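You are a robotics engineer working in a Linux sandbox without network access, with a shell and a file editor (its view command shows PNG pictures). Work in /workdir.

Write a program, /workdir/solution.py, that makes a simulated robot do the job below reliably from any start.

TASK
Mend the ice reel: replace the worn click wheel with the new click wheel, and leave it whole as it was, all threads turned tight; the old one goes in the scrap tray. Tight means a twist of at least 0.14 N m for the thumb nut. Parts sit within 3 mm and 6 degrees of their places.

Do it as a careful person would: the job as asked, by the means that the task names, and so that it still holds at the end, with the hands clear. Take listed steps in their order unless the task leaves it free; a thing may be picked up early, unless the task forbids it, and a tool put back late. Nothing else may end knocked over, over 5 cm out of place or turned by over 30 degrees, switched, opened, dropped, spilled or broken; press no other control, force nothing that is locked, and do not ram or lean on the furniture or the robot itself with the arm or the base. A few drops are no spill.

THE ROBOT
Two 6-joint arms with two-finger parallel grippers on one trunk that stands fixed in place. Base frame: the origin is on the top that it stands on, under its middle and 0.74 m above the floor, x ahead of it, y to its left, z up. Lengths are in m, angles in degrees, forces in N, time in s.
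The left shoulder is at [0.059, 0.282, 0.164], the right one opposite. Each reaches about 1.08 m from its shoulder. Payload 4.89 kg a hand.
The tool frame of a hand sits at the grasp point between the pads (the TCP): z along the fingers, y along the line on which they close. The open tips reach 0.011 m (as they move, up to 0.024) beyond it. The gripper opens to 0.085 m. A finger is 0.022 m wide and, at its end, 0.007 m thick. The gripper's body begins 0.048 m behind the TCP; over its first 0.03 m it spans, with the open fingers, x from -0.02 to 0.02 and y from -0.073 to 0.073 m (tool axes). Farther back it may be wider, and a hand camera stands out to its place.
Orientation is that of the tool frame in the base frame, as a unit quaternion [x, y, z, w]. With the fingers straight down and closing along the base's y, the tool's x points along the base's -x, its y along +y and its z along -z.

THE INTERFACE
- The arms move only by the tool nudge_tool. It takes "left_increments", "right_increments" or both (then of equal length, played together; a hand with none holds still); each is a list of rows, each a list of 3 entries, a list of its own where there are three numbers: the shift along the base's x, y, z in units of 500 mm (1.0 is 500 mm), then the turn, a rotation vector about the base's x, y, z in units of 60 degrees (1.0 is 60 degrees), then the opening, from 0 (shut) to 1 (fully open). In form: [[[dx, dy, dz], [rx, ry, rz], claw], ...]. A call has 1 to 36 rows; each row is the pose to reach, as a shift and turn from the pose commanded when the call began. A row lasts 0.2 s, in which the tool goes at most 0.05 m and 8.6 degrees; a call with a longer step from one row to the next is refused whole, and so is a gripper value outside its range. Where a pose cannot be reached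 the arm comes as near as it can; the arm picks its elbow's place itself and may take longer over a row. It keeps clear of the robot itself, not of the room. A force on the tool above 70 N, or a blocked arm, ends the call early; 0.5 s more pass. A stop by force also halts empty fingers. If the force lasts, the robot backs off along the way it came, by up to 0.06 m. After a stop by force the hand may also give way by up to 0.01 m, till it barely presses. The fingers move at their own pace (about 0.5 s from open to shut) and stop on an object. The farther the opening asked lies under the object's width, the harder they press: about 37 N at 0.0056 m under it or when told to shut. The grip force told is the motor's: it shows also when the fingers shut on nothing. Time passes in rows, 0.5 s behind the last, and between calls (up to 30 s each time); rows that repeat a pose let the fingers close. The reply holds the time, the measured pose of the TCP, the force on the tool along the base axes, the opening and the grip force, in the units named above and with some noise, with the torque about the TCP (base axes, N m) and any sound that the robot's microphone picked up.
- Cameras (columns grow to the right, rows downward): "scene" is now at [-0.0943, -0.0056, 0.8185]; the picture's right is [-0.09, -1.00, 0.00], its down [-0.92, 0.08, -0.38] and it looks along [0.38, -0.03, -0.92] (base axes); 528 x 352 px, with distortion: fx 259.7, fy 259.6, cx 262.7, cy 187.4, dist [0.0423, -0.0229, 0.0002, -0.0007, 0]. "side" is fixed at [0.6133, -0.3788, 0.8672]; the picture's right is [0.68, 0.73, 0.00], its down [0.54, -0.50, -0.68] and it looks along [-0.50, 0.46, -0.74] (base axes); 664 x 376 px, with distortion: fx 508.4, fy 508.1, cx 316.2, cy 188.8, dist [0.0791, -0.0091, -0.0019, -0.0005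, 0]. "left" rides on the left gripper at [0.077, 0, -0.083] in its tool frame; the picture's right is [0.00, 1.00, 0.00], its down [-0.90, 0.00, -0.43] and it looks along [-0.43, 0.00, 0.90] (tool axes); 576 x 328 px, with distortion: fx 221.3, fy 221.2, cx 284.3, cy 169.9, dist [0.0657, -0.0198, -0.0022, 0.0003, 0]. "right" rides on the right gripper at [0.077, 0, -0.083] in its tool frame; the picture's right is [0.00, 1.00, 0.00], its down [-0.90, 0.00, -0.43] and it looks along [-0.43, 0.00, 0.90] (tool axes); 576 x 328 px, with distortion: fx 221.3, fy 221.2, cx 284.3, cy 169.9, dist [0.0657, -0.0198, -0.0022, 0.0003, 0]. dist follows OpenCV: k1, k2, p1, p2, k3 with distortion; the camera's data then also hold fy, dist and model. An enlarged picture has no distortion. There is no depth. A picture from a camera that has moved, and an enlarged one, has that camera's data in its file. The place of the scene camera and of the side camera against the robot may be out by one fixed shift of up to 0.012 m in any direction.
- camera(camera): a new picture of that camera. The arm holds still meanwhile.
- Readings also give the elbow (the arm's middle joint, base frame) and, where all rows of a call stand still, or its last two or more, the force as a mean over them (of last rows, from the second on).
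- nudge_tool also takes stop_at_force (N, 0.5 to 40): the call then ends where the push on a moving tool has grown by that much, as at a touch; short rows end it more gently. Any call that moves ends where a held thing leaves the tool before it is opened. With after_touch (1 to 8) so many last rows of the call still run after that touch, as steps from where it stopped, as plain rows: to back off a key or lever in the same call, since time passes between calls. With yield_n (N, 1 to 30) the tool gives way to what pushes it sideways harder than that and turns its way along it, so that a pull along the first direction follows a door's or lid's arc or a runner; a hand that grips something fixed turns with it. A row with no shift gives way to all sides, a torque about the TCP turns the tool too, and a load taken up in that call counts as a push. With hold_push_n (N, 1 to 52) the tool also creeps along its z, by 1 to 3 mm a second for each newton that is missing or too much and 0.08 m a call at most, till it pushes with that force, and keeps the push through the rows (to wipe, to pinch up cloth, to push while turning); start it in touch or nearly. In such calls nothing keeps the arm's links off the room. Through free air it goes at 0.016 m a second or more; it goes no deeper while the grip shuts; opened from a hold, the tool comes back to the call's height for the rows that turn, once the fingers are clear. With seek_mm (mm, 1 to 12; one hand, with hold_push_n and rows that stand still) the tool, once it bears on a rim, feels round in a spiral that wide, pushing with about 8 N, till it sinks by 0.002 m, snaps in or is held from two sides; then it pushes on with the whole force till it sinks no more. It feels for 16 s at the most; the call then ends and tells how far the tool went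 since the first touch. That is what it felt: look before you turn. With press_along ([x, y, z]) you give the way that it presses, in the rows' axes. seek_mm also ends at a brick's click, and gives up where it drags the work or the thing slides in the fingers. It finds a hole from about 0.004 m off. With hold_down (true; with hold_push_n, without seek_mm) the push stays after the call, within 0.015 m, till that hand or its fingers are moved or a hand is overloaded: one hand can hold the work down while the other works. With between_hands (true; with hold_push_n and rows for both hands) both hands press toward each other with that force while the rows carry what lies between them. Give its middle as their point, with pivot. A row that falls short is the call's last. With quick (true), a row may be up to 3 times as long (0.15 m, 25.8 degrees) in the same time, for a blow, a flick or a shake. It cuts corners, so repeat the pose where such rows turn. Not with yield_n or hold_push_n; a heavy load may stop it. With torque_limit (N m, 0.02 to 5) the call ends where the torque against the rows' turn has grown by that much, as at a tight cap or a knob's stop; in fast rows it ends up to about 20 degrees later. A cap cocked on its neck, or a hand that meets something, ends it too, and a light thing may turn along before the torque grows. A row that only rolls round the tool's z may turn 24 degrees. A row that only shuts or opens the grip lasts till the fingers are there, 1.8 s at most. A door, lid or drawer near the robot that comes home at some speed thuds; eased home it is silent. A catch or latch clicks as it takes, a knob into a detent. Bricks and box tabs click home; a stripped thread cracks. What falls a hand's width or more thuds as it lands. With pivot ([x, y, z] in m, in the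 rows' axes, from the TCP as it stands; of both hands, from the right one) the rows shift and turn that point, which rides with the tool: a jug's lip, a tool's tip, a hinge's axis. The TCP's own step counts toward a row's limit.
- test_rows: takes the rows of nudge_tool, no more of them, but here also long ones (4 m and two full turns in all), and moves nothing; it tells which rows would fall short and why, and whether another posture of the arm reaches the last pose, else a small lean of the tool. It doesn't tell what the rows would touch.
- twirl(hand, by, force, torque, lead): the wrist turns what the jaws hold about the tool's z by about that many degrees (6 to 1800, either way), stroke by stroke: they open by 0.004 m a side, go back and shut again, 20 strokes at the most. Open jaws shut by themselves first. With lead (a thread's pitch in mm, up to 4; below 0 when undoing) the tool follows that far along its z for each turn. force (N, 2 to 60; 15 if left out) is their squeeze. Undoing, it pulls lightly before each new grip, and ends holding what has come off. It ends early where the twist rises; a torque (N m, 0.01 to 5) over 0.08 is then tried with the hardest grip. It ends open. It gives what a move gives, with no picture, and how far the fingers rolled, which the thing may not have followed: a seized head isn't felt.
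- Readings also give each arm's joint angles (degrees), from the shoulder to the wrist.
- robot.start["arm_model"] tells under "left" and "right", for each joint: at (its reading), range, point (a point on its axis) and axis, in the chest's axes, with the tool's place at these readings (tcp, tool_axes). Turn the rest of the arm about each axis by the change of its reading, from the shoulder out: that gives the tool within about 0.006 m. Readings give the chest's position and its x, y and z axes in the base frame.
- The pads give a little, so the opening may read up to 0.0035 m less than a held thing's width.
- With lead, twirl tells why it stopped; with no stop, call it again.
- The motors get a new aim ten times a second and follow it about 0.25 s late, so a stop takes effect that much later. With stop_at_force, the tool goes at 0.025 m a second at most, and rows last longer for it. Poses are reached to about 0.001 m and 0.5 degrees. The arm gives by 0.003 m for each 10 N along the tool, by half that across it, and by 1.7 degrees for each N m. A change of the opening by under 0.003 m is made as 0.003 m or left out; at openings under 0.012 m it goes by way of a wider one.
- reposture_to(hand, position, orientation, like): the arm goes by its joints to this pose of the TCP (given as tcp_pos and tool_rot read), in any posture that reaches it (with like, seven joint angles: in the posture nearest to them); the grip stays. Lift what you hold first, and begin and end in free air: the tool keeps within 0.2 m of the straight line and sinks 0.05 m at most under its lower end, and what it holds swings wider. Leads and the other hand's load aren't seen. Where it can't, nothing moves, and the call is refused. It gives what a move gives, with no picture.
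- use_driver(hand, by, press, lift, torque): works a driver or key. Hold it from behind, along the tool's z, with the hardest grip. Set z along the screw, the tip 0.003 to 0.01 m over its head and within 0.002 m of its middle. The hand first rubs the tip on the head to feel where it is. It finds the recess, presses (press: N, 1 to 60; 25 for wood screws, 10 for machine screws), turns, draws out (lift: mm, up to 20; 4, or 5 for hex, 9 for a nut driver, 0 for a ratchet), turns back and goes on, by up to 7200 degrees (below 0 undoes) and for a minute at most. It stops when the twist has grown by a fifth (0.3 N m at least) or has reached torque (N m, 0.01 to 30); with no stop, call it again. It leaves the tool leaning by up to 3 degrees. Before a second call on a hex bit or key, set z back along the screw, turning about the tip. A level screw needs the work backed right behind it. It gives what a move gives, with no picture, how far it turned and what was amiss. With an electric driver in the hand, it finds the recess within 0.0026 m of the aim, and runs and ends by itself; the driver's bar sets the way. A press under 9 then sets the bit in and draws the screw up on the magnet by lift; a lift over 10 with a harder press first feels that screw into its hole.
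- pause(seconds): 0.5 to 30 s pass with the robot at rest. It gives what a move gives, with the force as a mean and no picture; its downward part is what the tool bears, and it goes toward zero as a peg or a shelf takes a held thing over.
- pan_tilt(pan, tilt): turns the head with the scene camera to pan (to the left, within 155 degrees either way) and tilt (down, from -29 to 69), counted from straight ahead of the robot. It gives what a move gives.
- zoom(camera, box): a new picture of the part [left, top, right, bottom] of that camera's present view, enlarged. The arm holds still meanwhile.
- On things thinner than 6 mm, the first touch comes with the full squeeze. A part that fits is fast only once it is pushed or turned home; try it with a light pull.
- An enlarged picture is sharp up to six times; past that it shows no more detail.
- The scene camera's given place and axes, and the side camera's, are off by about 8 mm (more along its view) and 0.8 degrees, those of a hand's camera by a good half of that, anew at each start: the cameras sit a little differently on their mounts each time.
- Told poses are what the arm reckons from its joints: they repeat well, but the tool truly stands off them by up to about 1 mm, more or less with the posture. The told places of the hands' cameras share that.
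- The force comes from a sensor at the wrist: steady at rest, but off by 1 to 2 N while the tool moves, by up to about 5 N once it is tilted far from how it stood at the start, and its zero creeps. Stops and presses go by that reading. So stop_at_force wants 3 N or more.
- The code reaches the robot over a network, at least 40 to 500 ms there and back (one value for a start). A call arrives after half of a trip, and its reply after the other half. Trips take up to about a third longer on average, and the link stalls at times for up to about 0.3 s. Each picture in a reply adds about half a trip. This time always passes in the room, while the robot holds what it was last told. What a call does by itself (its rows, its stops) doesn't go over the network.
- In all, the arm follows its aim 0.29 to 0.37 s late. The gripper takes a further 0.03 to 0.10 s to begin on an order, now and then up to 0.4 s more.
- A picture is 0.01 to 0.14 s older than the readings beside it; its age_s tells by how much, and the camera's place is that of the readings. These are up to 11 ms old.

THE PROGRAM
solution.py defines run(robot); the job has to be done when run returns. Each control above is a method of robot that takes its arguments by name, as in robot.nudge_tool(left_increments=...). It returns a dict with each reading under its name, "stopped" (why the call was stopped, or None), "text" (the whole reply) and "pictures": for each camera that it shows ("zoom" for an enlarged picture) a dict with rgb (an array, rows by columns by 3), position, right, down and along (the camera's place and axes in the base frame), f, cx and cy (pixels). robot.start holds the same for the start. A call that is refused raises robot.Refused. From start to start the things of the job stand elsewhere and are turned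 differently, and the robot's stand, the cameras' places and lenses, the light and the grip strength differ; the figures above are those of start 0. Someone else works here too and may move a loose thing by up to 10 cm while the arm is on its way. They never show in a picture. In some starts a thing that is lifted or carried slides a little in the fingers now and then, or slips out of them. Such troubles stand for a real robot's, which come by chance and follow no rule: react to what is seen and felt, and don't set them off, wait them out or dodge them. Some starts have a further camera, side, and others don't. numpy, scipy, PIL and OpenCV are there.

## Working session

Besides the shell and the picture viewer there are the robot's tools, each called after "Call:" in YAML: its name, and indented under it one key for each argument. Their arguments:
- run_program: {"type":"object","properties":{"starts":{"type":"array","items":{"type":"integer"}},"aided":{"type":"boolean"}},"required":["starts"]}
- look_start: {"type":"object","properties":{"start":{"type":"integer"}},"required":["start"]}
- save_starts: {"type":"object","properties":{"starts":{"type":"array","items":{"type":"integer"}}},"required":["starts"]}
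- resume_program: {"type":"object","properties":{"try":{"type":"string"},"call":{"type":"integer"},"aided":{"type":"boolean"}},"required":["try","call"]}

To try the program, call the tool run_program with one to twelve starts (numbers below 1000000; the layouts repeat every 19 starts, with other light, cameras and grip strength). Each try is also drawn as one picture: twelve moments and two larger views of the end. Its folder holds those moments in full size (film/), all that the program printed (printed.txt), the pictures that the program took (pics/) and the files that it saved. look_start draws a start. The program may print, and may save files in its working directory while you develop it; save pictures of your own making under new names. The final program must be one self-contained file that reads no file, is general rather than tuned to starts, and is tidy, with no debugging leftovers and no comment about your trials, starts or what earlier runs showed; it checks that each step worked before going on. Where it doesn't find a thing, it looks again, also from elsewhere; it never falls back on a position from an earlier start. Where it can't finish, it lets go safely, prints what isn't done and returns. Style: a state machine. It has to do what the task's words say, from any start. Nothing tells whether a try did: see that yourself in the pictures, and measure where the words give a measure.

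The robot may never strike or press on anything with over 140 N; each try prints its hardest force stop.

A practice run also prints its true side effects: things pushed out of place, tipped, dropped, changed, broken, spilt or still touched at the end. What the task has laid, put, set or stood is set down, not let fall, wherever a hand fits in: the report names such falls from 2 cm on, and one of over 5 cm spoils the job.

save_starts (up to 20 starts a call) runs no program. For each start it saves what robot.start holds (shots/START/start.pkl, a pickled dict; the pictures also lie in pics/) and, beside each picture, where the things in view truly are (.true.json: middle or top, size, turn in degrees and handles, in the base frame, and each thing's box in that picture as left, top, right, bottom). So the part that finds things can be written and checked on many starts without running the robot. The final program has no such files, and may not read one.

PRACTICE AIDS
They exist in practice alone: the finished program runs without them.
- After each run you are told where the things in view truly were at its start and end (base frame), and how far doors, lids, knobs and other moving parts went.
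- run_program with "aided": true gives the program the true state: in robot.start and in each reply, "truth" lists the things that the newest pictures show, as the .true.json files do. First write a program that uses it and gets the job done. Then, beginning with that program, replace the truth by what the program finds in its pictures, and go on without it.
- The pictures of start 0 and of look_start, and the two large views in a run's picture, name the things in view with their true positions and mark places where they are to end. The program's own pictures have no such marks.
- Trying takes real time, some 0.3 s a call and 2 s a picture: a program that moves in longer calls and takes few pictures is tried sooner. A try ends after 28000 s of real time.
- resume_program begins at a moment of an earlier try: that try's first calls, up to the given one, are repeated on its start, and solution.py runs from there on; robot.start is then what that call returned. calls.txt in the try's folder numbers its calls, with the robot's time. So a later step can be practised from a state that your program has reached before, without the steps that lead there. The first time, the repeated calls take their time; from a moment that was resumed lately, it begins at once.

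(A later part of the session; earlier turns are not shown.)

```bash
cd /workdir && ls && wc -l src/*.py dev/hook.py && cat src/a_model.py src/b_vision.py
```

```text
__pycache__
build.sh
dev
pics
runs
shots
solution.py
src
start0
  170 src/a_model.py
  276 src/b_vision.py
  265 src/c_arm.py
  642 src/d_job.py
   75 dev/hook.py
 1428 total
"""Mend the ice reel.

The thumb nut, the drag collar and the spool come off the spindle and are set aside, the worn
click wheel goes into the scrap tray, and the stack is rebuilt on the new click wheel. One arm
works at a time and the other is swung out of its way. All places come from the hand cameras.

Lengths are in m and angles in degrees. A hand's pose is (x, y, z, yaw, lean): at yaw 0 and lean 0
the fingers point down and close along y, and lean tips the hand about that closing line.
"""
import enum
import itertools
from dataclasses import dataclass

import cv2
import numpy as np
from scipy.optimize import least_squares
from scipy.spatial.transform import Rotation

# ------------------------------------------------------------------------------------------------
# The things of the job
# ------------------------------------------------------------------------------------------------

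SPINDLE_TOP = 0.094
THREAD_PITCH_MM = 1.0
TIGHT = 0.14                                # N m
TEETH = 18
KNOB_ORBIT, KNOB_RADIUS, KNOB_HEIGHT = 0.022, 0.0043, 0.012
TRAY_HALF, TRAY_WALL, TRAY_FLOOR, TRAY_RIM = np.array([0.060, 0.0475]), 0.0055, 0.004, 0.024
LEAFLET_HALF_WIDTH, LEAFLET_HALF_DEPTH = 0.21, 0.0965
LEAFLET_RIDGE, LEAFLET_HEIGHT = 0.053, 0.265


class Place(enum.Enum):
    SPINDLE = enum.auto()
    TABLE = enum.auto()
    HAND = enum.auto()
    TRAY = enum.auto()


@dataclass(eq=False)
class Part:
    """A round part with a bore, and what is known of its whereabouts."""
    name: str
    tone: str
    radius: float
    height: float
    seat: float                             # height of its foot on the spindle
    rims: tuple                             # its circular edges: (radius, depth under the top)
    place: Place = Place.SPINDLE
    foot: np.ndarray = None                 # middle of its underside; None while not known


def make_parts():
    gear = ((0.019, 0), (0.0163, 0), (0.00435, 0))
    return (
        Part("thumb nut", "black", 0.0137, 0.016, 0.085,
             ((0.0112, 0), (0.0136, 0.0013), (0.0051, 0))),
        Part("drag collar", "blue", 0.0138, 0.010, 0.074,
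             ((0.0132, 0), (0.0138, 0.0007), (0.0051, 0))),
        Part("spool", "orange", 0.029, 0.022, 0.052, ((0.029, 0), (0.0051, 0))),
        Part("worn click wheel", "brass", 0.019, 0.010, 0.042, gear),
        Part("new click wheel", "white", 0.019, 0.010, 0.042, gear, Place.TABLE),
    )


class Trouble(Exception):
    """A step did not work, and may be tried again."""


# ------------------------------------------------------------------------------------------------
# Geometry
# ------------------------------------------------------------------------------------------------

UP = np.array([0.0, 0.0, 1.0])
FINGERS_DOWN = Rotation.from_quat([0, 1, 0, 0])


def wrap(angle, period=360.0):
    return (angle + period / 2) % period - period / 2


def heading(angle):
    """Level unit vector(s) at that angle from the x axis."""
    a = np.radians(angle)
    return np.stack([np.cos(a), np.sin(a), np.zeros_like(a)], axis=-1)


def bearing(vector):
    return np.degrees(np.arctan2(vector[1], vector[0]))


def attitude(pose):
    return Rotation.from_euler("yz", [pose[4], pose[3]], degrees=True) * FINGERS_DOWN


def at_height(pose, z):
    return np.array([pose[0], pose[1], z, *pose[3:]])


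def grid(*axes):
    return np.stack(np.meshgrid(*axes, indexing="ij"), axis=-1).reshape(-1, len(axes))


def spread(half, count):
    return np.linspace(-half, half, count)


def ring(radius, z, count):
    return radius * heading(np.arange(count) * 360.0 / count) + z * UP


def outline(half, z, count):
    """Points round a level rectangle."""
    t = spread(1.0, count)
    sides = np.vstack([grid(t, [-1, 1]), grid([-1, 1], t[1:-1])])
    return np.column_stack([sides * half, np.full(len(sides), z)])


def placed(points, poses):
    """Points of a thing at each of its poses (x, y, yaw): an array [pose, point, xyz]."""
    poses = np.atleast_2d(poses)
    ahead, left = heading(poses[:, 2])[:, None], heading(poses[:, 2] + 90)[:, None]
    origin = (poses * [1, 1, 0])[:, None]
    return origin + points[:, :1] * ahead + points[:, 1:2] * left + points[:, 2:] * UP


def local(points, pose):
    """Points in the frame of a thing that stands at (x, y, yaw)."""
    shifted = points - [pose[0], pose[1], 0]
    return shifted @ np.array([heading(pose[2]), heading(pose[2] + 90), UP]).T


def box_distance(points, low, high):
    out = np.maximum(np.subtract(low, points), np.subtract(points, high))
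    return np.linalg.norm(np.maximum(out, 0), axis=-1) + np.minimum(out.max(axis=-1), 0)


def post_distance(points, centre, radius, top):
    """Distance from an upright cylinder that stands on the table."""
    side = np.linalg.norm(points[:, :2] - centre[:2], axis=-1) - radius
    out = np.column_stack([side, points[:, 2] - top])
    return np.linalg.norm(np.maximum(out, 0), axis=-1) + np.minimum(out.max(axis=-1), 0)


def tip_reach(opening):
    """How far the finger tips stand beyond the TCP."""
    return float(np.interp(opening, [0.014, 0.028, 0.038, 0.058, 0.070, 0.085],
                           [0.0241, 0.0236, 0.0228, 0.0193, 0.0161, 0.011]))


def finger_blocks(opening):
    """Points on the pad, link and knuckle of each finger, in the tool frame."""
    tip, pad = tip_reach(opening), opening / 2
    knuckle = max(pad + 0.031, 0.062)
    for side in (-1, 1):
        yield grid(spread(0.011, 3), side * np.array([pad, pad + 0.0075]),
                   tip - np.linspace(0, 0.038, 5))
        yield grid(spread(0.014, 3), [side * (pad + 0.008), side * (pad + 0.022)],
                   tip - np.linspace(0.024, 0.056, 4))
        yield grid(spread(0.02, 3), side * np.linspace(0.02, knuckle, 4), [-0.048, -0.063, -0.078])


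def hand_spheres(opening):
    """The gripper with its camera as spheres (x, y, z, radius) in the tool frame."""
    fingers = np.vstack(list(finger_blocks(opening)))
    body = [(0, 0, -0.060, 0.024), (0, 0, -0.10, 0.046), (0, 0, -0.14, 0.046),
            (0.052, 0, -0.108, 0.018), (0.083, 0, -0.093, 0.029),
            (-0.045, 0, -0.078, 0.024), (-0.045, 0, -0.105, 0.024)]
    return np.vstack([np.column_stack([fingers, np.zeros(len(fingers))]), body])


# ------------------------------------------------------------------------------------------------
# Seeing
# ------------------------------------------------------------------------------------------------

TABLE_X, TABLE_Y = (0.0, 0.66), (-0.64, 0.42)       # where things are looked for

TONES = {                                   # of the logarithms of red, green and blue
    "orange": lambda r, g, b: r - (g + b) / 2,
    "blue": lambda r, g, b: b - (r + g) / 2,
    "green": lambda r, g, b: g - np.maximum(r, b),
    "brass": lambda r, g, b: np.minimum(r, g) - b,
    "white": lambda r, g, b: np.minimum(np.minimum(r, g), b),
    "black": lambda r, g, b: -np.maximum(np.maximum(r, g), b),
}


class View:
    """A picture with its camera, corrected by how that camera sits on its mount."""

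    def __init__(self, picture, mount=np.zeros(6)):
        self.picture = picture
        told = np.array([picture["right"], picture["down"], picture["along"]], float)
        told = Rotation.from_matrix(told).as_matrix()
        self.position = np.asarray(picture["position"], float) + mount[:3] @ told
        self.axes = Rotation.from_rotvec(mount[3:]).as_matrix() @ told
        self.hidden = np.zeros(picture["rgb"].shape[:2], np.uint8)

    def pixels(self, points):
        p = (np.asarray(points) - self.position) @ self.axes.T
        depth = np.maximum(p[..., 2], 1e-3)
        x, y = p[..., 0] / depth, p[..., 1] / depth
        if self.picture.get("dist") is not None:
            k1, k2, p1, p2, k3 = self.picture["dist"]
            r2 = np.minimum(x * x + y * y, 2.5)
            gain = 1 + r2 * (k1 + r2 * (k2 + r2 * k3))
            x, y = (x * gain + 2 * p1 * x * y + p2 * (r2 + 2 * x * x),
                    y * gain + 2 * p2 * x * y + p1 * (r2 + 2 * y * y))
        f = self.picture["f"]
        return np.stack([self.picture["cx"] + f * x,
                         self.picture["cy"] + self.picture.get("fy", f) * y], axis=-1)

    def scale(self, point):
        """Pixels for each metre at that point."""
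        return self.picture["f"] / ((point - self.position) @ self.axes[2])

    def hide(self, points):
        """Leaves out of all searches what the hull of these points covers."""
        corners = np.clip(self.pixels(points), -5000, 5000).astype(np.int32)
        cv2.fillConvexPoly(self.hidden, cv2.convexHull(corners), 1)

    def sample(self, image, points):
        """The image's values at points [row, column, xyz]; NaN outside the picture."""
        at = np.clip(self.pixels(points), -1e4, 1e4).astype(np.float32)
        return cv2.remap(image, at, None, cv2.INTER_LINEAR, borderValue=(np.nan,) * 4)

    def logs(self, blur):
        smooth = cv2.GaussianBlur(self.picture["rgb"].astype(np.float32), (0, 0), blur)
        return np.log(smooth + 15)

    def tone(self, name):
        image = TONES[name](*cv2.split(self.logs(0.8)))
        image[self.hidden > 0] = np.nan
        return image

    def edges(self, blur):
        """Edge directions as (cos, sin) of twice the angle, of length 1 on any clear edge."""
        logs = self.logs(blur)
        gx, gy = cv2.Sobel(logs, -1, 1, 0), cv2.Sobel(logs, -1, 0, 1)
        xx, yy, xy = (gx * gx).sum(axis=2), (gy * gy).sum(axis=2), (gx * gy).sum(axis=2)
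        size = 2 * int(1.5 * blur + 1) + 1
        peak = cv2.dilate(xx + yy, np.ones((size, size), np.uint8))
        floor = 3 * np.median(xx + yy) + (0.15 / blur) ** 2
        return np.dstack([xx - yy, 2 * xy]) / (peak + floor)[..., None].astype(np.float32)


def contrast(view, image, inside, outside, poses):
    """For each pose, how far the tone at most inside points exceeds that at most outside ones."""
    def quantile(points, chunk, share):
        values = np.sort(view.sample(image, placed(points, chunk)), axis=1)
        seen = np.isfinite(values).sum(axis=1)
        picked = values[np.arange(len(chunk)), (share * np.maximum(seen - 1, 0)).astype(int)]
        return np.where(seen > 0.55 * len(points), picked, np.nan)

    def rate(chunk):
        return sum(quantile(inside, chunk, share) - quantile(outside, chunk, 1 - share)
                   for share in (0.15, 0.3, 0.5)) / 3

    chunks = np.array_split(poses, len(poses) // 4000 + 1)
    return np.nan_to_num(np.concatenate([rate(chunk) for chunk in chunks]), nan=-9.0)


def mean_contrast(view, image, inside, outside, poses):
    """Like contrast, but smooth in the pose, for homing in."""
    def mean(points):
        values = view.sample(image, placed(points, poses))
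        return np.nansum(values, axis=1) / np.maximum(np.isfinite(values).sum(axis=1), 1)
    return mean(inside) - mean(outside)


def home_in(rate, pose, steps, rounds=4):
    """Climbs to the best rated pose nearby, on ever finer grids."""
    steps = np.array(steps, float)
    for _ in range(rounds):
        poses = pose + grid(*[spread(3 * s, 7) if s else [0.0] for s in steps])
        pose, steps = poses[np.argmax(rate(poses))], steps / 2
    return pose


def area(x_range, y_range, step, yaws=(0.0,)):
    return grid(np.arange(*x_range, step), np.arange(*y_range, step), yaws)


def spot_discs(view, part, foot_z, poses, count):
    """The likeliest places of a part's foot among the poses, going by its colour."""
    top = foot_z + part.height
    inner = 0.016 if part.tone == "orange" else 0.007
    inside = np.vstack([ring(r, top, 12) for r in np.linspace(inner, part.radius * 0.8, 2)])
    outside = ring(part.radius + 0.004, top, 24)
    rating = contrast(view, view.tone(part.tone), inside, outside, poses)
    found = []
    while len(found) < count and rating.max() > 0.12:
        best = poses[np.argmax(rating)]
        found.append(np.array([best[0], best[1], foot_z]))
        rating[np.linalg.norm(poses[:, :2] - best[:2], axis=1) < 1.5 * part.radius] = -9.0
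    return found


def rim_match(view, edges, part, tops, axes):
    """How well a part's rims lie on edges, for each middle of its top and each axis."""
    axes = np.broadcast_to(axes, tops.shape)
    across = np.cross(axes, view.axes[1])
    across /= np.linalg.norm(across, axis=1, keepdims=True)
    other = np.cross(axes, across)
    total = weights = 0.0
    for radius, depth in part.rims:
        turn = np.linspace(0, 2 * np.pi, 60 if radius > 0.01 else 24, endpoint=False)[:, None]
        spokes = np.cos(turn) * across[:, None] + np.sin(turn) * other[:, None]
        points = (tops - depth * axes)[:, None] + radius * spokes
        middle = view.pixels(points[len(points) // 2])
        tangent = np.roll(middle, -1, axis=0) - np.roll(middle, 1, axis=0)
        twice = 2 * np.arctan2(tangent[:, 0], -tangent[:, 1])
        seen = np.nan_to_num(view.sample(edges, points))
        fit = seen[..., 0] * np.cos(twice) + seen[..., 1] * np.sin(twice)
        total = total + np.maximum(fit, -0.1).sum(axis=1)
        weights += len(turn)
    return total / weights


def fit_rims(view, part, top, sideways, deep=0.0, tip=0.0, axis=UP, hinge=UP):
    """Fits a part's rims to a picture; gives the middle of its top, its axis and the match.

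    The search goes so far sideways. With deep it also goes along the line of sight (else the top
    keeps its height), and with tip it turns the axis about the hinge by up to so many degrees.
    """
    sight = (top - view.position) / np.linalg.norm(top - view.position)
    first = np.cross(sight if deep else UP, view.axes[0])
    first /= np.linalg.norm(first)
    basis = np.array([first, np.cross(first, sight if deep else UP), sight])

    def shape(params):
        turned = Rotation.from_rotvec(params[:, 3:] * hinge, degrees=True).apply(axis)
        return top + params[:, :3] @ basis, turned

    step = max(0.0004, sideways / 10)
    steps = np.array([step, step, 5 * step if deep else 0, 8000 * step if tip else 0])
    spans = np.array([sideways, sideways, deep, tip])
    best = np.zeros(4)
    while True:
        edges = view.edges(max(1.2, 0.6 * steps[0] * view.scale(top)))
        params = best + grid(*[spread(span, 2 * int(np.ceil(span / s - 1e-6)) + 1) if s else [0.0]
                               for span, s in zip(spans, steps)])
        chunks = np.array_split(params, len(params) // 3000 + 1)
        match = np.concatenate([rim_match(view, edges, part, *shape(c)) for c in chunks])
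        best = params[np.argmax(match)]
        if steps[0] < 0.00005:
            tops, axes = shape(best[None])
            return tops[0], axes[0], float(match.max())
        spans, steps = 1.5 * steps, steps / 2


def find_rod(view, axis):
    """The heading from the spindle toward the rod's tip, going by its board and handle."""
    inside = grid(np.linspace(-0.145, -0.05, 12), spread(0.024, 5), [0.015])
    outside = grid(np.linspace(-0.145, -0.05, 12), [-0.048, -0.04, 0.04, 0.048], [0.0])
    blank = grid(np.linspace(0.09, 0.20, 30), [0.0], [0.03])
    beside = grid(np.linspace(0.09, 0.20, 15), [-0.008, 0.008], [0.03])
    poses = grid([axis[0]], [axis[1]], np.arange(-180, 180, 0.25))
    rating = (contrast(view, view.tone("brass"), inside, outside, poses)
              + mean_contrast(view, view.tone("orange"), blank, beside, poses))
    return poses[np.argmax(rating), 2] if rating.max() > 0.2 else None


def leaflet_face(across, up):
    """Points of the leaflet's face, by their shares of its half width and of its height."""
    shares = grid(across, up)
    depth = -LEAFLET_HALF_DEPTH + shares[:, 1] * (LEAFLET_HALF_DEPTH + LEAFLET_RIDGE)
    return np.column_stack([depth, shares[:, 0] * LEAFLET_HALF_WIDTH,
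                            shares[:, 1] * LEAFLET_HEIGHT])


def find_leaflet(view):
    """The pose (x, y, yaw) of the standing leaflet, going by the blank margin of its face."""
    def border(margin):
        sides = 1 + margin / LEAFLET_HALF_WIDTH
        return np.vstack([leaflet_face(spread(0.92, 14), [-margin / LEAFLET_HEIGHT]),
                          leaflet_face([-sides, sides], np.linspace(0.06, 0.6, 7))])

    image = view.tone("white")
    poses = area((0.36, 0.78), (-0.4, 0.4), 0.012, np.arange(-45, 46, 4))
    rating = contrast(view, image, border(-0.02), border(0.02), poses)
    if rating.max() < 0.15:
        return None
    return home_in(lambda p: mean_contrast(view, image, np.vstack([border(-0.003), border(-0.01)]),
                                           np.vstack([border(0.003), border(0.01)]), p),
                   poses[np.argmax(rating)], (0.005, 0.005, 1.5))


def find_tray(view, x_range, y_range):
    """The pose (x, y, yaw) of the green scrap tray, or None."""
    image = view.tone("green")
    inside = np.vstack([outline(TRAY_HALF - gap, TRAY_RIM, 5) for gap in (0.007, 0.022)])
    outside = outline(TRAY_HALF + 0.012, TRAY_RIM, 7)
    poses = area(x_range, y_range, 0.01, np.arange(0, 180, 15))
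    rating = contrast(view, image, inside, outside, poses)
    if rating.max() < 0.08:
        return None
    rim = np.vstack([outline(TRAY_HALF - gap, TRAY_RIM, 11) for gap in (0.002, 0.005)])
    around = np.vstack([outline(TRAY_HALF + gap, TRAY_RIM, 11) for gap in (0.002, 0.006)])
    return home_in(lambda p: mean_contrast(view, image, rim, around, p),
                   poses[np.argmax(rating)], (0.004, 0.004, 4))


def knob_heading(view, top):
    """The heading of the crank knob on a spool whose top is there, or None."""
    shank = np.vstack([ring(0.7 * KNOB_RADIUS, z, 10) for z in (0.002, KNOB_HEIGHT - 0.001)])
    poses = grid([top[0]], [top[1]], np.arange(-180, 180, 0.5))
    points = placed(shank + [KNOB_ORBIT, 0, top[2]], poses)
    flange = placed(ring(0.0185, top[2], 36), poses[0])
    image = view.tone("orange")
    orange = np.nanmedian(view.sample(image, flange))
    unlike = np.clip(np.nan_to_num(1 - view.sample(image, points) / orange), 0, 0.6).mean(axis=1)
    weights = np.maximum(unlike - 0.75 * unlike.max(), 0)
    return bearing(weights @ heading(poses[:, 2])) if unlike.max() > 0.35 else None


def gap_heading(view, top):
    """The heading of one of the gaps between the teeth of a click wheel whose top is there."""
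    angles = np.arange(0, 360, 1.0)
    white = view.sample(view.tone("white"), (top + 0.0178 * heading(angles))[None])[0]
    white = np.nan_to_num(white - np.nanmean(white))
    return bearing(-white @ heading(TEETH * angles)) / TEETH


def solve_mount(sightings, top):
    """How a camera sits on its mount, from sightings (picture, place seen) of one fixed point.

    Gives the mount, the point (whose height is known) and the misfit that is left.
    """
    def seen_from(view, point):
        return view.axes @ (point - view.position)

    def misfits(unknown):
        point = np.array([*unknown[6:], top[2]])
        rows = []
        for picture, seen in sightings:
            miss = seen_from(View(picture, unknown[:6]), point) - seen
            sight = seen / np.linalg.norm(seen)
            rows.append(miss - 0.75 * (miss @ sight) * sight)
        return np.concatenate(rows)

    prior = np.array([0.005] * 3 + [0.008] * 3)
    fit = least_squares(lambda u: np.concatenate([misfits(u) / 0.00015, u[:6] / prior]),
                        np.array([0.0] * 6 + [*top[:2]]), loss="soft_l1", x_scale=0.001)
    return fit.x[:6], np.array([*fit.x[6:], top[2]]), float(np.median(np.abs(misfits(fit.x))))
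```

```bash
cd /workdir && cat src/c_arm.py
```

```text
# ------------------------------------------------------------------------------------------------
# The arms
# ------------------------------------------------------------------------------------------------

FULL_OPENING = 0.085
ROW_SHIFT, ROW_TURN, ROW_TIME = 0.5, 60.0, 0.2      # units of a row, and its duration
UPPER_ARM, FOREARM, WRIST_OFFSET, WRIST_ASIDE, HAND_LENGTH = 0.425, 0.392, 0.1, 0.134, 0.242
YAW_RANGE = 160.0                                   # about the direction in which the arm points
CAMERA_PLACE = np.array([0.077, 0.0, -0.083])
CAMERA_AXES = np.array([[0, 1, 0], [-0.9025, 0, -0.4307], [-0.4307, 0, 0.9025]])


def chain(start, end, radius, count):
    return np.column_stack([np.linspace(start, end, count), np.full(count, radius)])


def sphere_gap(some, others):
    apart = np.linalg.norm(some[:, None, :3] - others[:, :3], axis=-1)
    return (apart - some[:, None, 3] - others[:, 3]).min()


class Arm:
    """One arm with its gripper and its hand camera."""

    def __init__(self, robot, readings, side):
        self.robot, self.readings, self.side = robot, readings, side
        self.handed = 1 if side == "right" else -1
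        self.shoulder = np.add(readings["chest position"], readings["arm_model"][side]["point"][0])
        self.lens = robot.start["pictures"][side]
        self.mount = np.zeros(6)            # how the camera really sits on the hand
        self.axis = None                    # where this arm finds the spindle
        self.opening = FULL_OPENING
        self.pose = self.aim = None         # the pose last asked for, and its rotation
        self.take_stock()

    # Readings

    def read(self, name):
        return np.array(self.readings[f"{self.side}_{name}"], float)

    @property
    def tcp(self):
        return self.read("tcp_pos")

    @property
    def rotation(self):
        return Rotation.from_quat(self.read("tool_rot"))

    def call(self, control, **arguments):
        reply = getattr(self.robot, control)(**arguments)
        self.readings.update(reply)
        return reply

    def take_stock(self):
        """Takes the measured pose as the one asked for, after a call that ended on its own."""
        yaw, lean, _ = (self.rotation * FINGERS_DOWN.inv()).as_euler("ZYX", degrees=True)
        joints = self.read("joint angles")
        by_joints = self.handed * (joints[0] - joints[6])
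        self.pose = np.array([*self.tcp, by_joints + wrap(yaw - by_joints), lean])
        self.aim = self.rotation

    # Kinematics

    def azimuth(self, point):
        """The direction in which the arm points with its wrist over that point."""
        out = point[:2] - self.shoulder[:2]
        aside = min(WRIST_ASIDE / np.linalg.norm(out), 1.0)
        return bearing(out) - self.handed * np.degrees(np.arcsin(aside))

    def posed(self, point, yaw, lean=0.0):
        """The pose at that point, with the yaw counted so that the wrist is nearest its middle."""
        azimuth = self.azimuth(point)
        return np.array([*point, azimuth + wrap(yaw - azimuth), lean])

    def swung(self, azimuth, reach, z):
        """The pose with the arm pointing that way, and the wrist in its middle."""
        out = reach * heading(azimuth) + self.handed * WRIST_ASIDE * heading(azimuth + 90)
        return np.array([*(self.shoulder + out)[:2], z, azimuth, 0.0])

    def links(self, pose):
        """Spheres of the arm's near links, forearm and wrist at a pose; None if out of reach."""
        along = attitude(pose).apply(UP)
        wrist = pose[:3] - HAND_LENGTH * along
        azimuth = self.azimuth(wrist)
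        ahead, left = heading(azimuth), heading(azimuth + 90)
        roll_axis = np.cross(along, left)
        knee = wrist - WRIST_OFFSET * roll_axis / np.linalg.norm(roll_axis)
        reach, rise = (knee - self.shoulder) @ ahead, knee[2] - self.shoulder[2]
        span = np.hypot(reach, rise)
        if (reach < 0.02 or not 0.135 < span < UPPER_ARM + FOREARM - 0.012
                or abs(pose[3] - azimuth) > YAW_RANGE + 5):
            return None
        lift = np.arctan2(rise, reach) + np.arccos(
            (UPPER_ARM ** 2 + span ** 2 - FOREARM ** 2) / (2 * UPPER_ARM * span))
        elbow = self.shoulder + UPPER_ARM * (np.cos(lift) * ahead + np.sin(lift) * UP)
        aside = self.handed * WRIST_ASIDE * left
        near = np.vstack([chain(self.shoulder * [1, 1, 0], self.shoulder, 0.068, 4),
                          chain(self.shoulder, self.shoulder + 1.2 * aside, 0.068, 4),
                          chain(self.shoulder + aside, elbow + aside, 0.058, 9),
                          chain(elbow, elbow + 1.2 * aside, 0.064, 4)])
        far = np.vstack([chain(knee - 1.1 * aside, knee, 0.046, 4), chain(knee, wrist, 0.046, 3),
                         chain(wrist - 0.02 * along, wrist + 0.09 * along, 0.044, 4)])
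        return near, chain(elbow, knee - aside, 0.046, 9), far

    # Moving

    def steps(self, waypoints, stride, turn):
        """Poses from the present one through the waypoints, no farther apart than asked."""
        poses, last = [], self.pose
        for pose in waypoints:
            change = pose - last
            count = max(np.linalg.norm(change[:3]) / stride, np.linalg.norm(change[3:]) / turn)
            count = max(int(np.ceil(count - 1e-9)), 1)
            poses += [last + change * (k + 1) / count for k in range(count)]
            last = pose
        return poses

    def rows(self, poses):
        rows, last = [], np.zeros(3)
        for pose in poses:
            turn = (attitude(pose) * self.aim.inv()).as_rotvec(degrees=True)
            other_way = turn * (1 - 360 / max(np.linalg.norm(turn), 1e-9))
            last = min(turn, other_way, key=lambda t: np.linalg.norm(t - last))
            rows.append([((pose[:3] - self.pose[:3]) / ROW_SHIFT).tolist(),
                         (last / ROW_TURN).tolist(), self.opening / FULL_OPENING])
        return {f"{self.side}_increments": rows}

    def can_follow(self, waypoints):
        reply = self.robot.test_rows(**self.rows(self.steps(waypoints, 0.15, 45.0)))
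        return "would fall short" not in reply["text"]

    def play(self, poses, **options):
        """Plays poses as rows. Gives why that ended early, or None."""
        while poses:
            batch, poses = poses[:20], poses[20:]
            start = self.pose
            reply = self.call("nudge_tool", **self.rows(batch), **options)
            self.pose, self.aim = batch[-1], attitude(batch[-1])
            upright = np.allclose(np.delete(np.array(batch) - start, 2, axis=1), 0)
            astray = (np.linalg.norm(self.tcp - self.pose[:3]) > 0.004
                      or (self.rotation * self.aim.inv()).magnitude() > np.radians(4))
            if reply["stopped"] or astray:
                if upright and np.linalg.norm((self.tcp - self.pose[:3])[:2]) < 0.001:
                    self.pose = at_height(self.pose, self.tcp[2])
                else:
                    self.take_stock()
                return reply["stopped"] or "the arm fell short"
        return None

    def move(self, *waypoints, speed=0.2):
        """Moves through free air."""
        poses = self.steps(waypoints, speed * ROW_TIME, 8.0)
        stopped = self.play(poses + poses[-1:])
        if stopped:
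            raise Trouble(f"a move ended early ({stopped})")

    def feel(self, z, speed, force=5.0):
        """Moves straight up or down to a height; tells whether a touch ended that."""
        poses = self.steps([at_height(self.pose, z)], speed * ROW_TIME, 8.0)
        return self.play(poses, stop_at_force=force) is not None

    def settle(self):
        """Takes out what is left between the pose asked for and the measured one."""
        wanted = self.pose
        for _ in range(4):
            miss = wanted[:3] - self.tcp
            if np.linalg.norm(miss[:2]) < 0.00035:
                return
            self.pose = wanted - np.append(0.7 * miss, [0, 0])
            self.move(wanted)

    def set_opening(self, opening):
        """Opens or shuts the fingers, and gives the width at which they end."""
        self.opening = min(opening, FULL_OPENING)
        self.play([self.pose] * 5)
        return float(self.read("grip_width"))

    def twirl(self, **arguments):
        reply = self.call("twirl", hand=self.side, **arguments)
        self.take_stock()
        gripping = self.read("finger_force") > 5
        self.opening = 0.0 if gripping else float(self.read("grip_width"))
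        return reply

    # Seeing

    def from_tool(self, points):
        return self.tcp + self.rotation.apply(points)

    def to_tool(self, points):
        return self.rotation.inv().apply(points - self.tcp)

    def look(self, point=None, half=0.0):
        """The hand camera's whole view, or that of so many metres round a point, enlarged."""
        if point is None:
            picture = self.robot.camera(camera=self.side)["pictures"][self.side]
        else:
            right, down, along = self.rotation.apply(CAMERA_AXES)
            whole = View(dict(self.lens, position=self.from_tool(CAMERA_PLACE),
                              right=right, down=down, along=along), self.mount)
            size = np.array(self.lens["rgb"].shape[1::-1])
            span = min(max(half * whole.scale(point), 28), size[1] // 2) * size / size[1]
            middle = np.clip(whole.pixels(point), span, size - span)
            box = [int(round(v)) for v in (*(middle - span), *(middle + span))]
            picture = self.robot.zoom(camera=self.side, box=box)["pictures"]["zoom"]
        view = View(picture, self.mount)
        for block in finger_blocks(float(self.read("grip_width"))):
            view.hide(self.from_tool(block))
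        return view


# ------------------------------------------------------------------------------------------------
# What stands on the table
# ------------------------------------------------------------------------------------------------

class Room:
    """The things that an arm has to keep clear of."""

    def __init__(self, parts):
        self.parts = parts
        self.rod = self.leaflet = self.tray = None      # each (x, y, yaw) once found
        self.knob = None                                # heading of the spool's crank knob

    def distance(self, points, but=None):
        """How far each point lies from the nearest thing, leaving out one part."""
        gaps = [box_distance(points, (-0.10, -0.05, 0), (0.085, 0.05, 0.135)),      # camera post
                box_distance(points, (-0.12, -0.025, 0), (0.025, 0.025, 0.9))]
        if self.rod is not None:
            p = local(points, self.rod)
            gaps += [box_distance(p, (-0.156, -0.033, 0), (0.081, 0.033, 0.013)),   # board
                     box_distance(p, (-0.176, -0.015, 0), (0.055, 0.015, 0.042)),   # handle
                     box_distance(p, (0.0, -0.004, 0.024), (0.218, 0.004, 0.038)),  # blank
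                     box_distance(p, (0.019, -0.002, 0), (0.031, 0.002, 0.05)),     # pawl
                     post_distance(p, np.zeros(2), 0.004, SPINDLE_TOP)]
            gaps.append(np.where(p[:, 2] < 0.042, post_distance(p, np.zeros(2), 0.032, 0.042), 1))
        if self.leaflet is not None:
            p = local(points, self.leaflet)
            normal = np.array([-LEAFLET_HEIGHT, 0, LEAFLET_HALF_DEPTH + LEAFLET_RIDGE])
            face = (p + [LEAFLET_HALF_DEPTH, 0, 0]) @ normal / np.linalg.norm(normal)
            corner = np.array([LEAFLET_HALF_DEPTH, LEAFLET_HALF_WIDTH, LEAFLET_HEIGHT])
            gaps.append(np.maximum(face, box_distance(p, -corner, corner)) - 0.006)
        if self.tray is not None:
            p = local(points, self.tray)
            hollow = (TRAY_HALF - TRAY_WALL - np.abs(p[:, :2])).min(axis=1)
            block = box_distance(p, (*-TRAY_HALF, 0), (*TRAY_HALF, TRAY_RIM))
            gaps.append(np.maximum(block, hollow) - 0.002)
        for part in self.parts:
            if part is but or part.foot is None or part.place is Place.HAND:
                continue
            top = part.foot[2] + part.height
            if part.place is not Place.SPINDLE:
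                extra = KNOB_HEIGHT if part.tone == "orange" else 0.0
                gaps.append(post_distance(points, part.foot, part.radius, top + extra))
                continue
            gap = post_distance(points, part.foot, part.radius, top)
            gaps.append(np.where(points[:, 2] < top, gap, np.maximum(gap, 0.02)))
            if part.tone == "orange":
                knob = part.foot + KNOB_ORBIT * heading(self.knob)
                gaps.append(post_distance(points, knob, KNOB_RADIUS, top + KNOB_HEIGHT))
        return np.min(gaps, axis=0)

    def in_tray(self, point):
        return self.tray is not None and np.all(np.abs(local(point, self.tray)[:2]) < TRAY_HALF)
```

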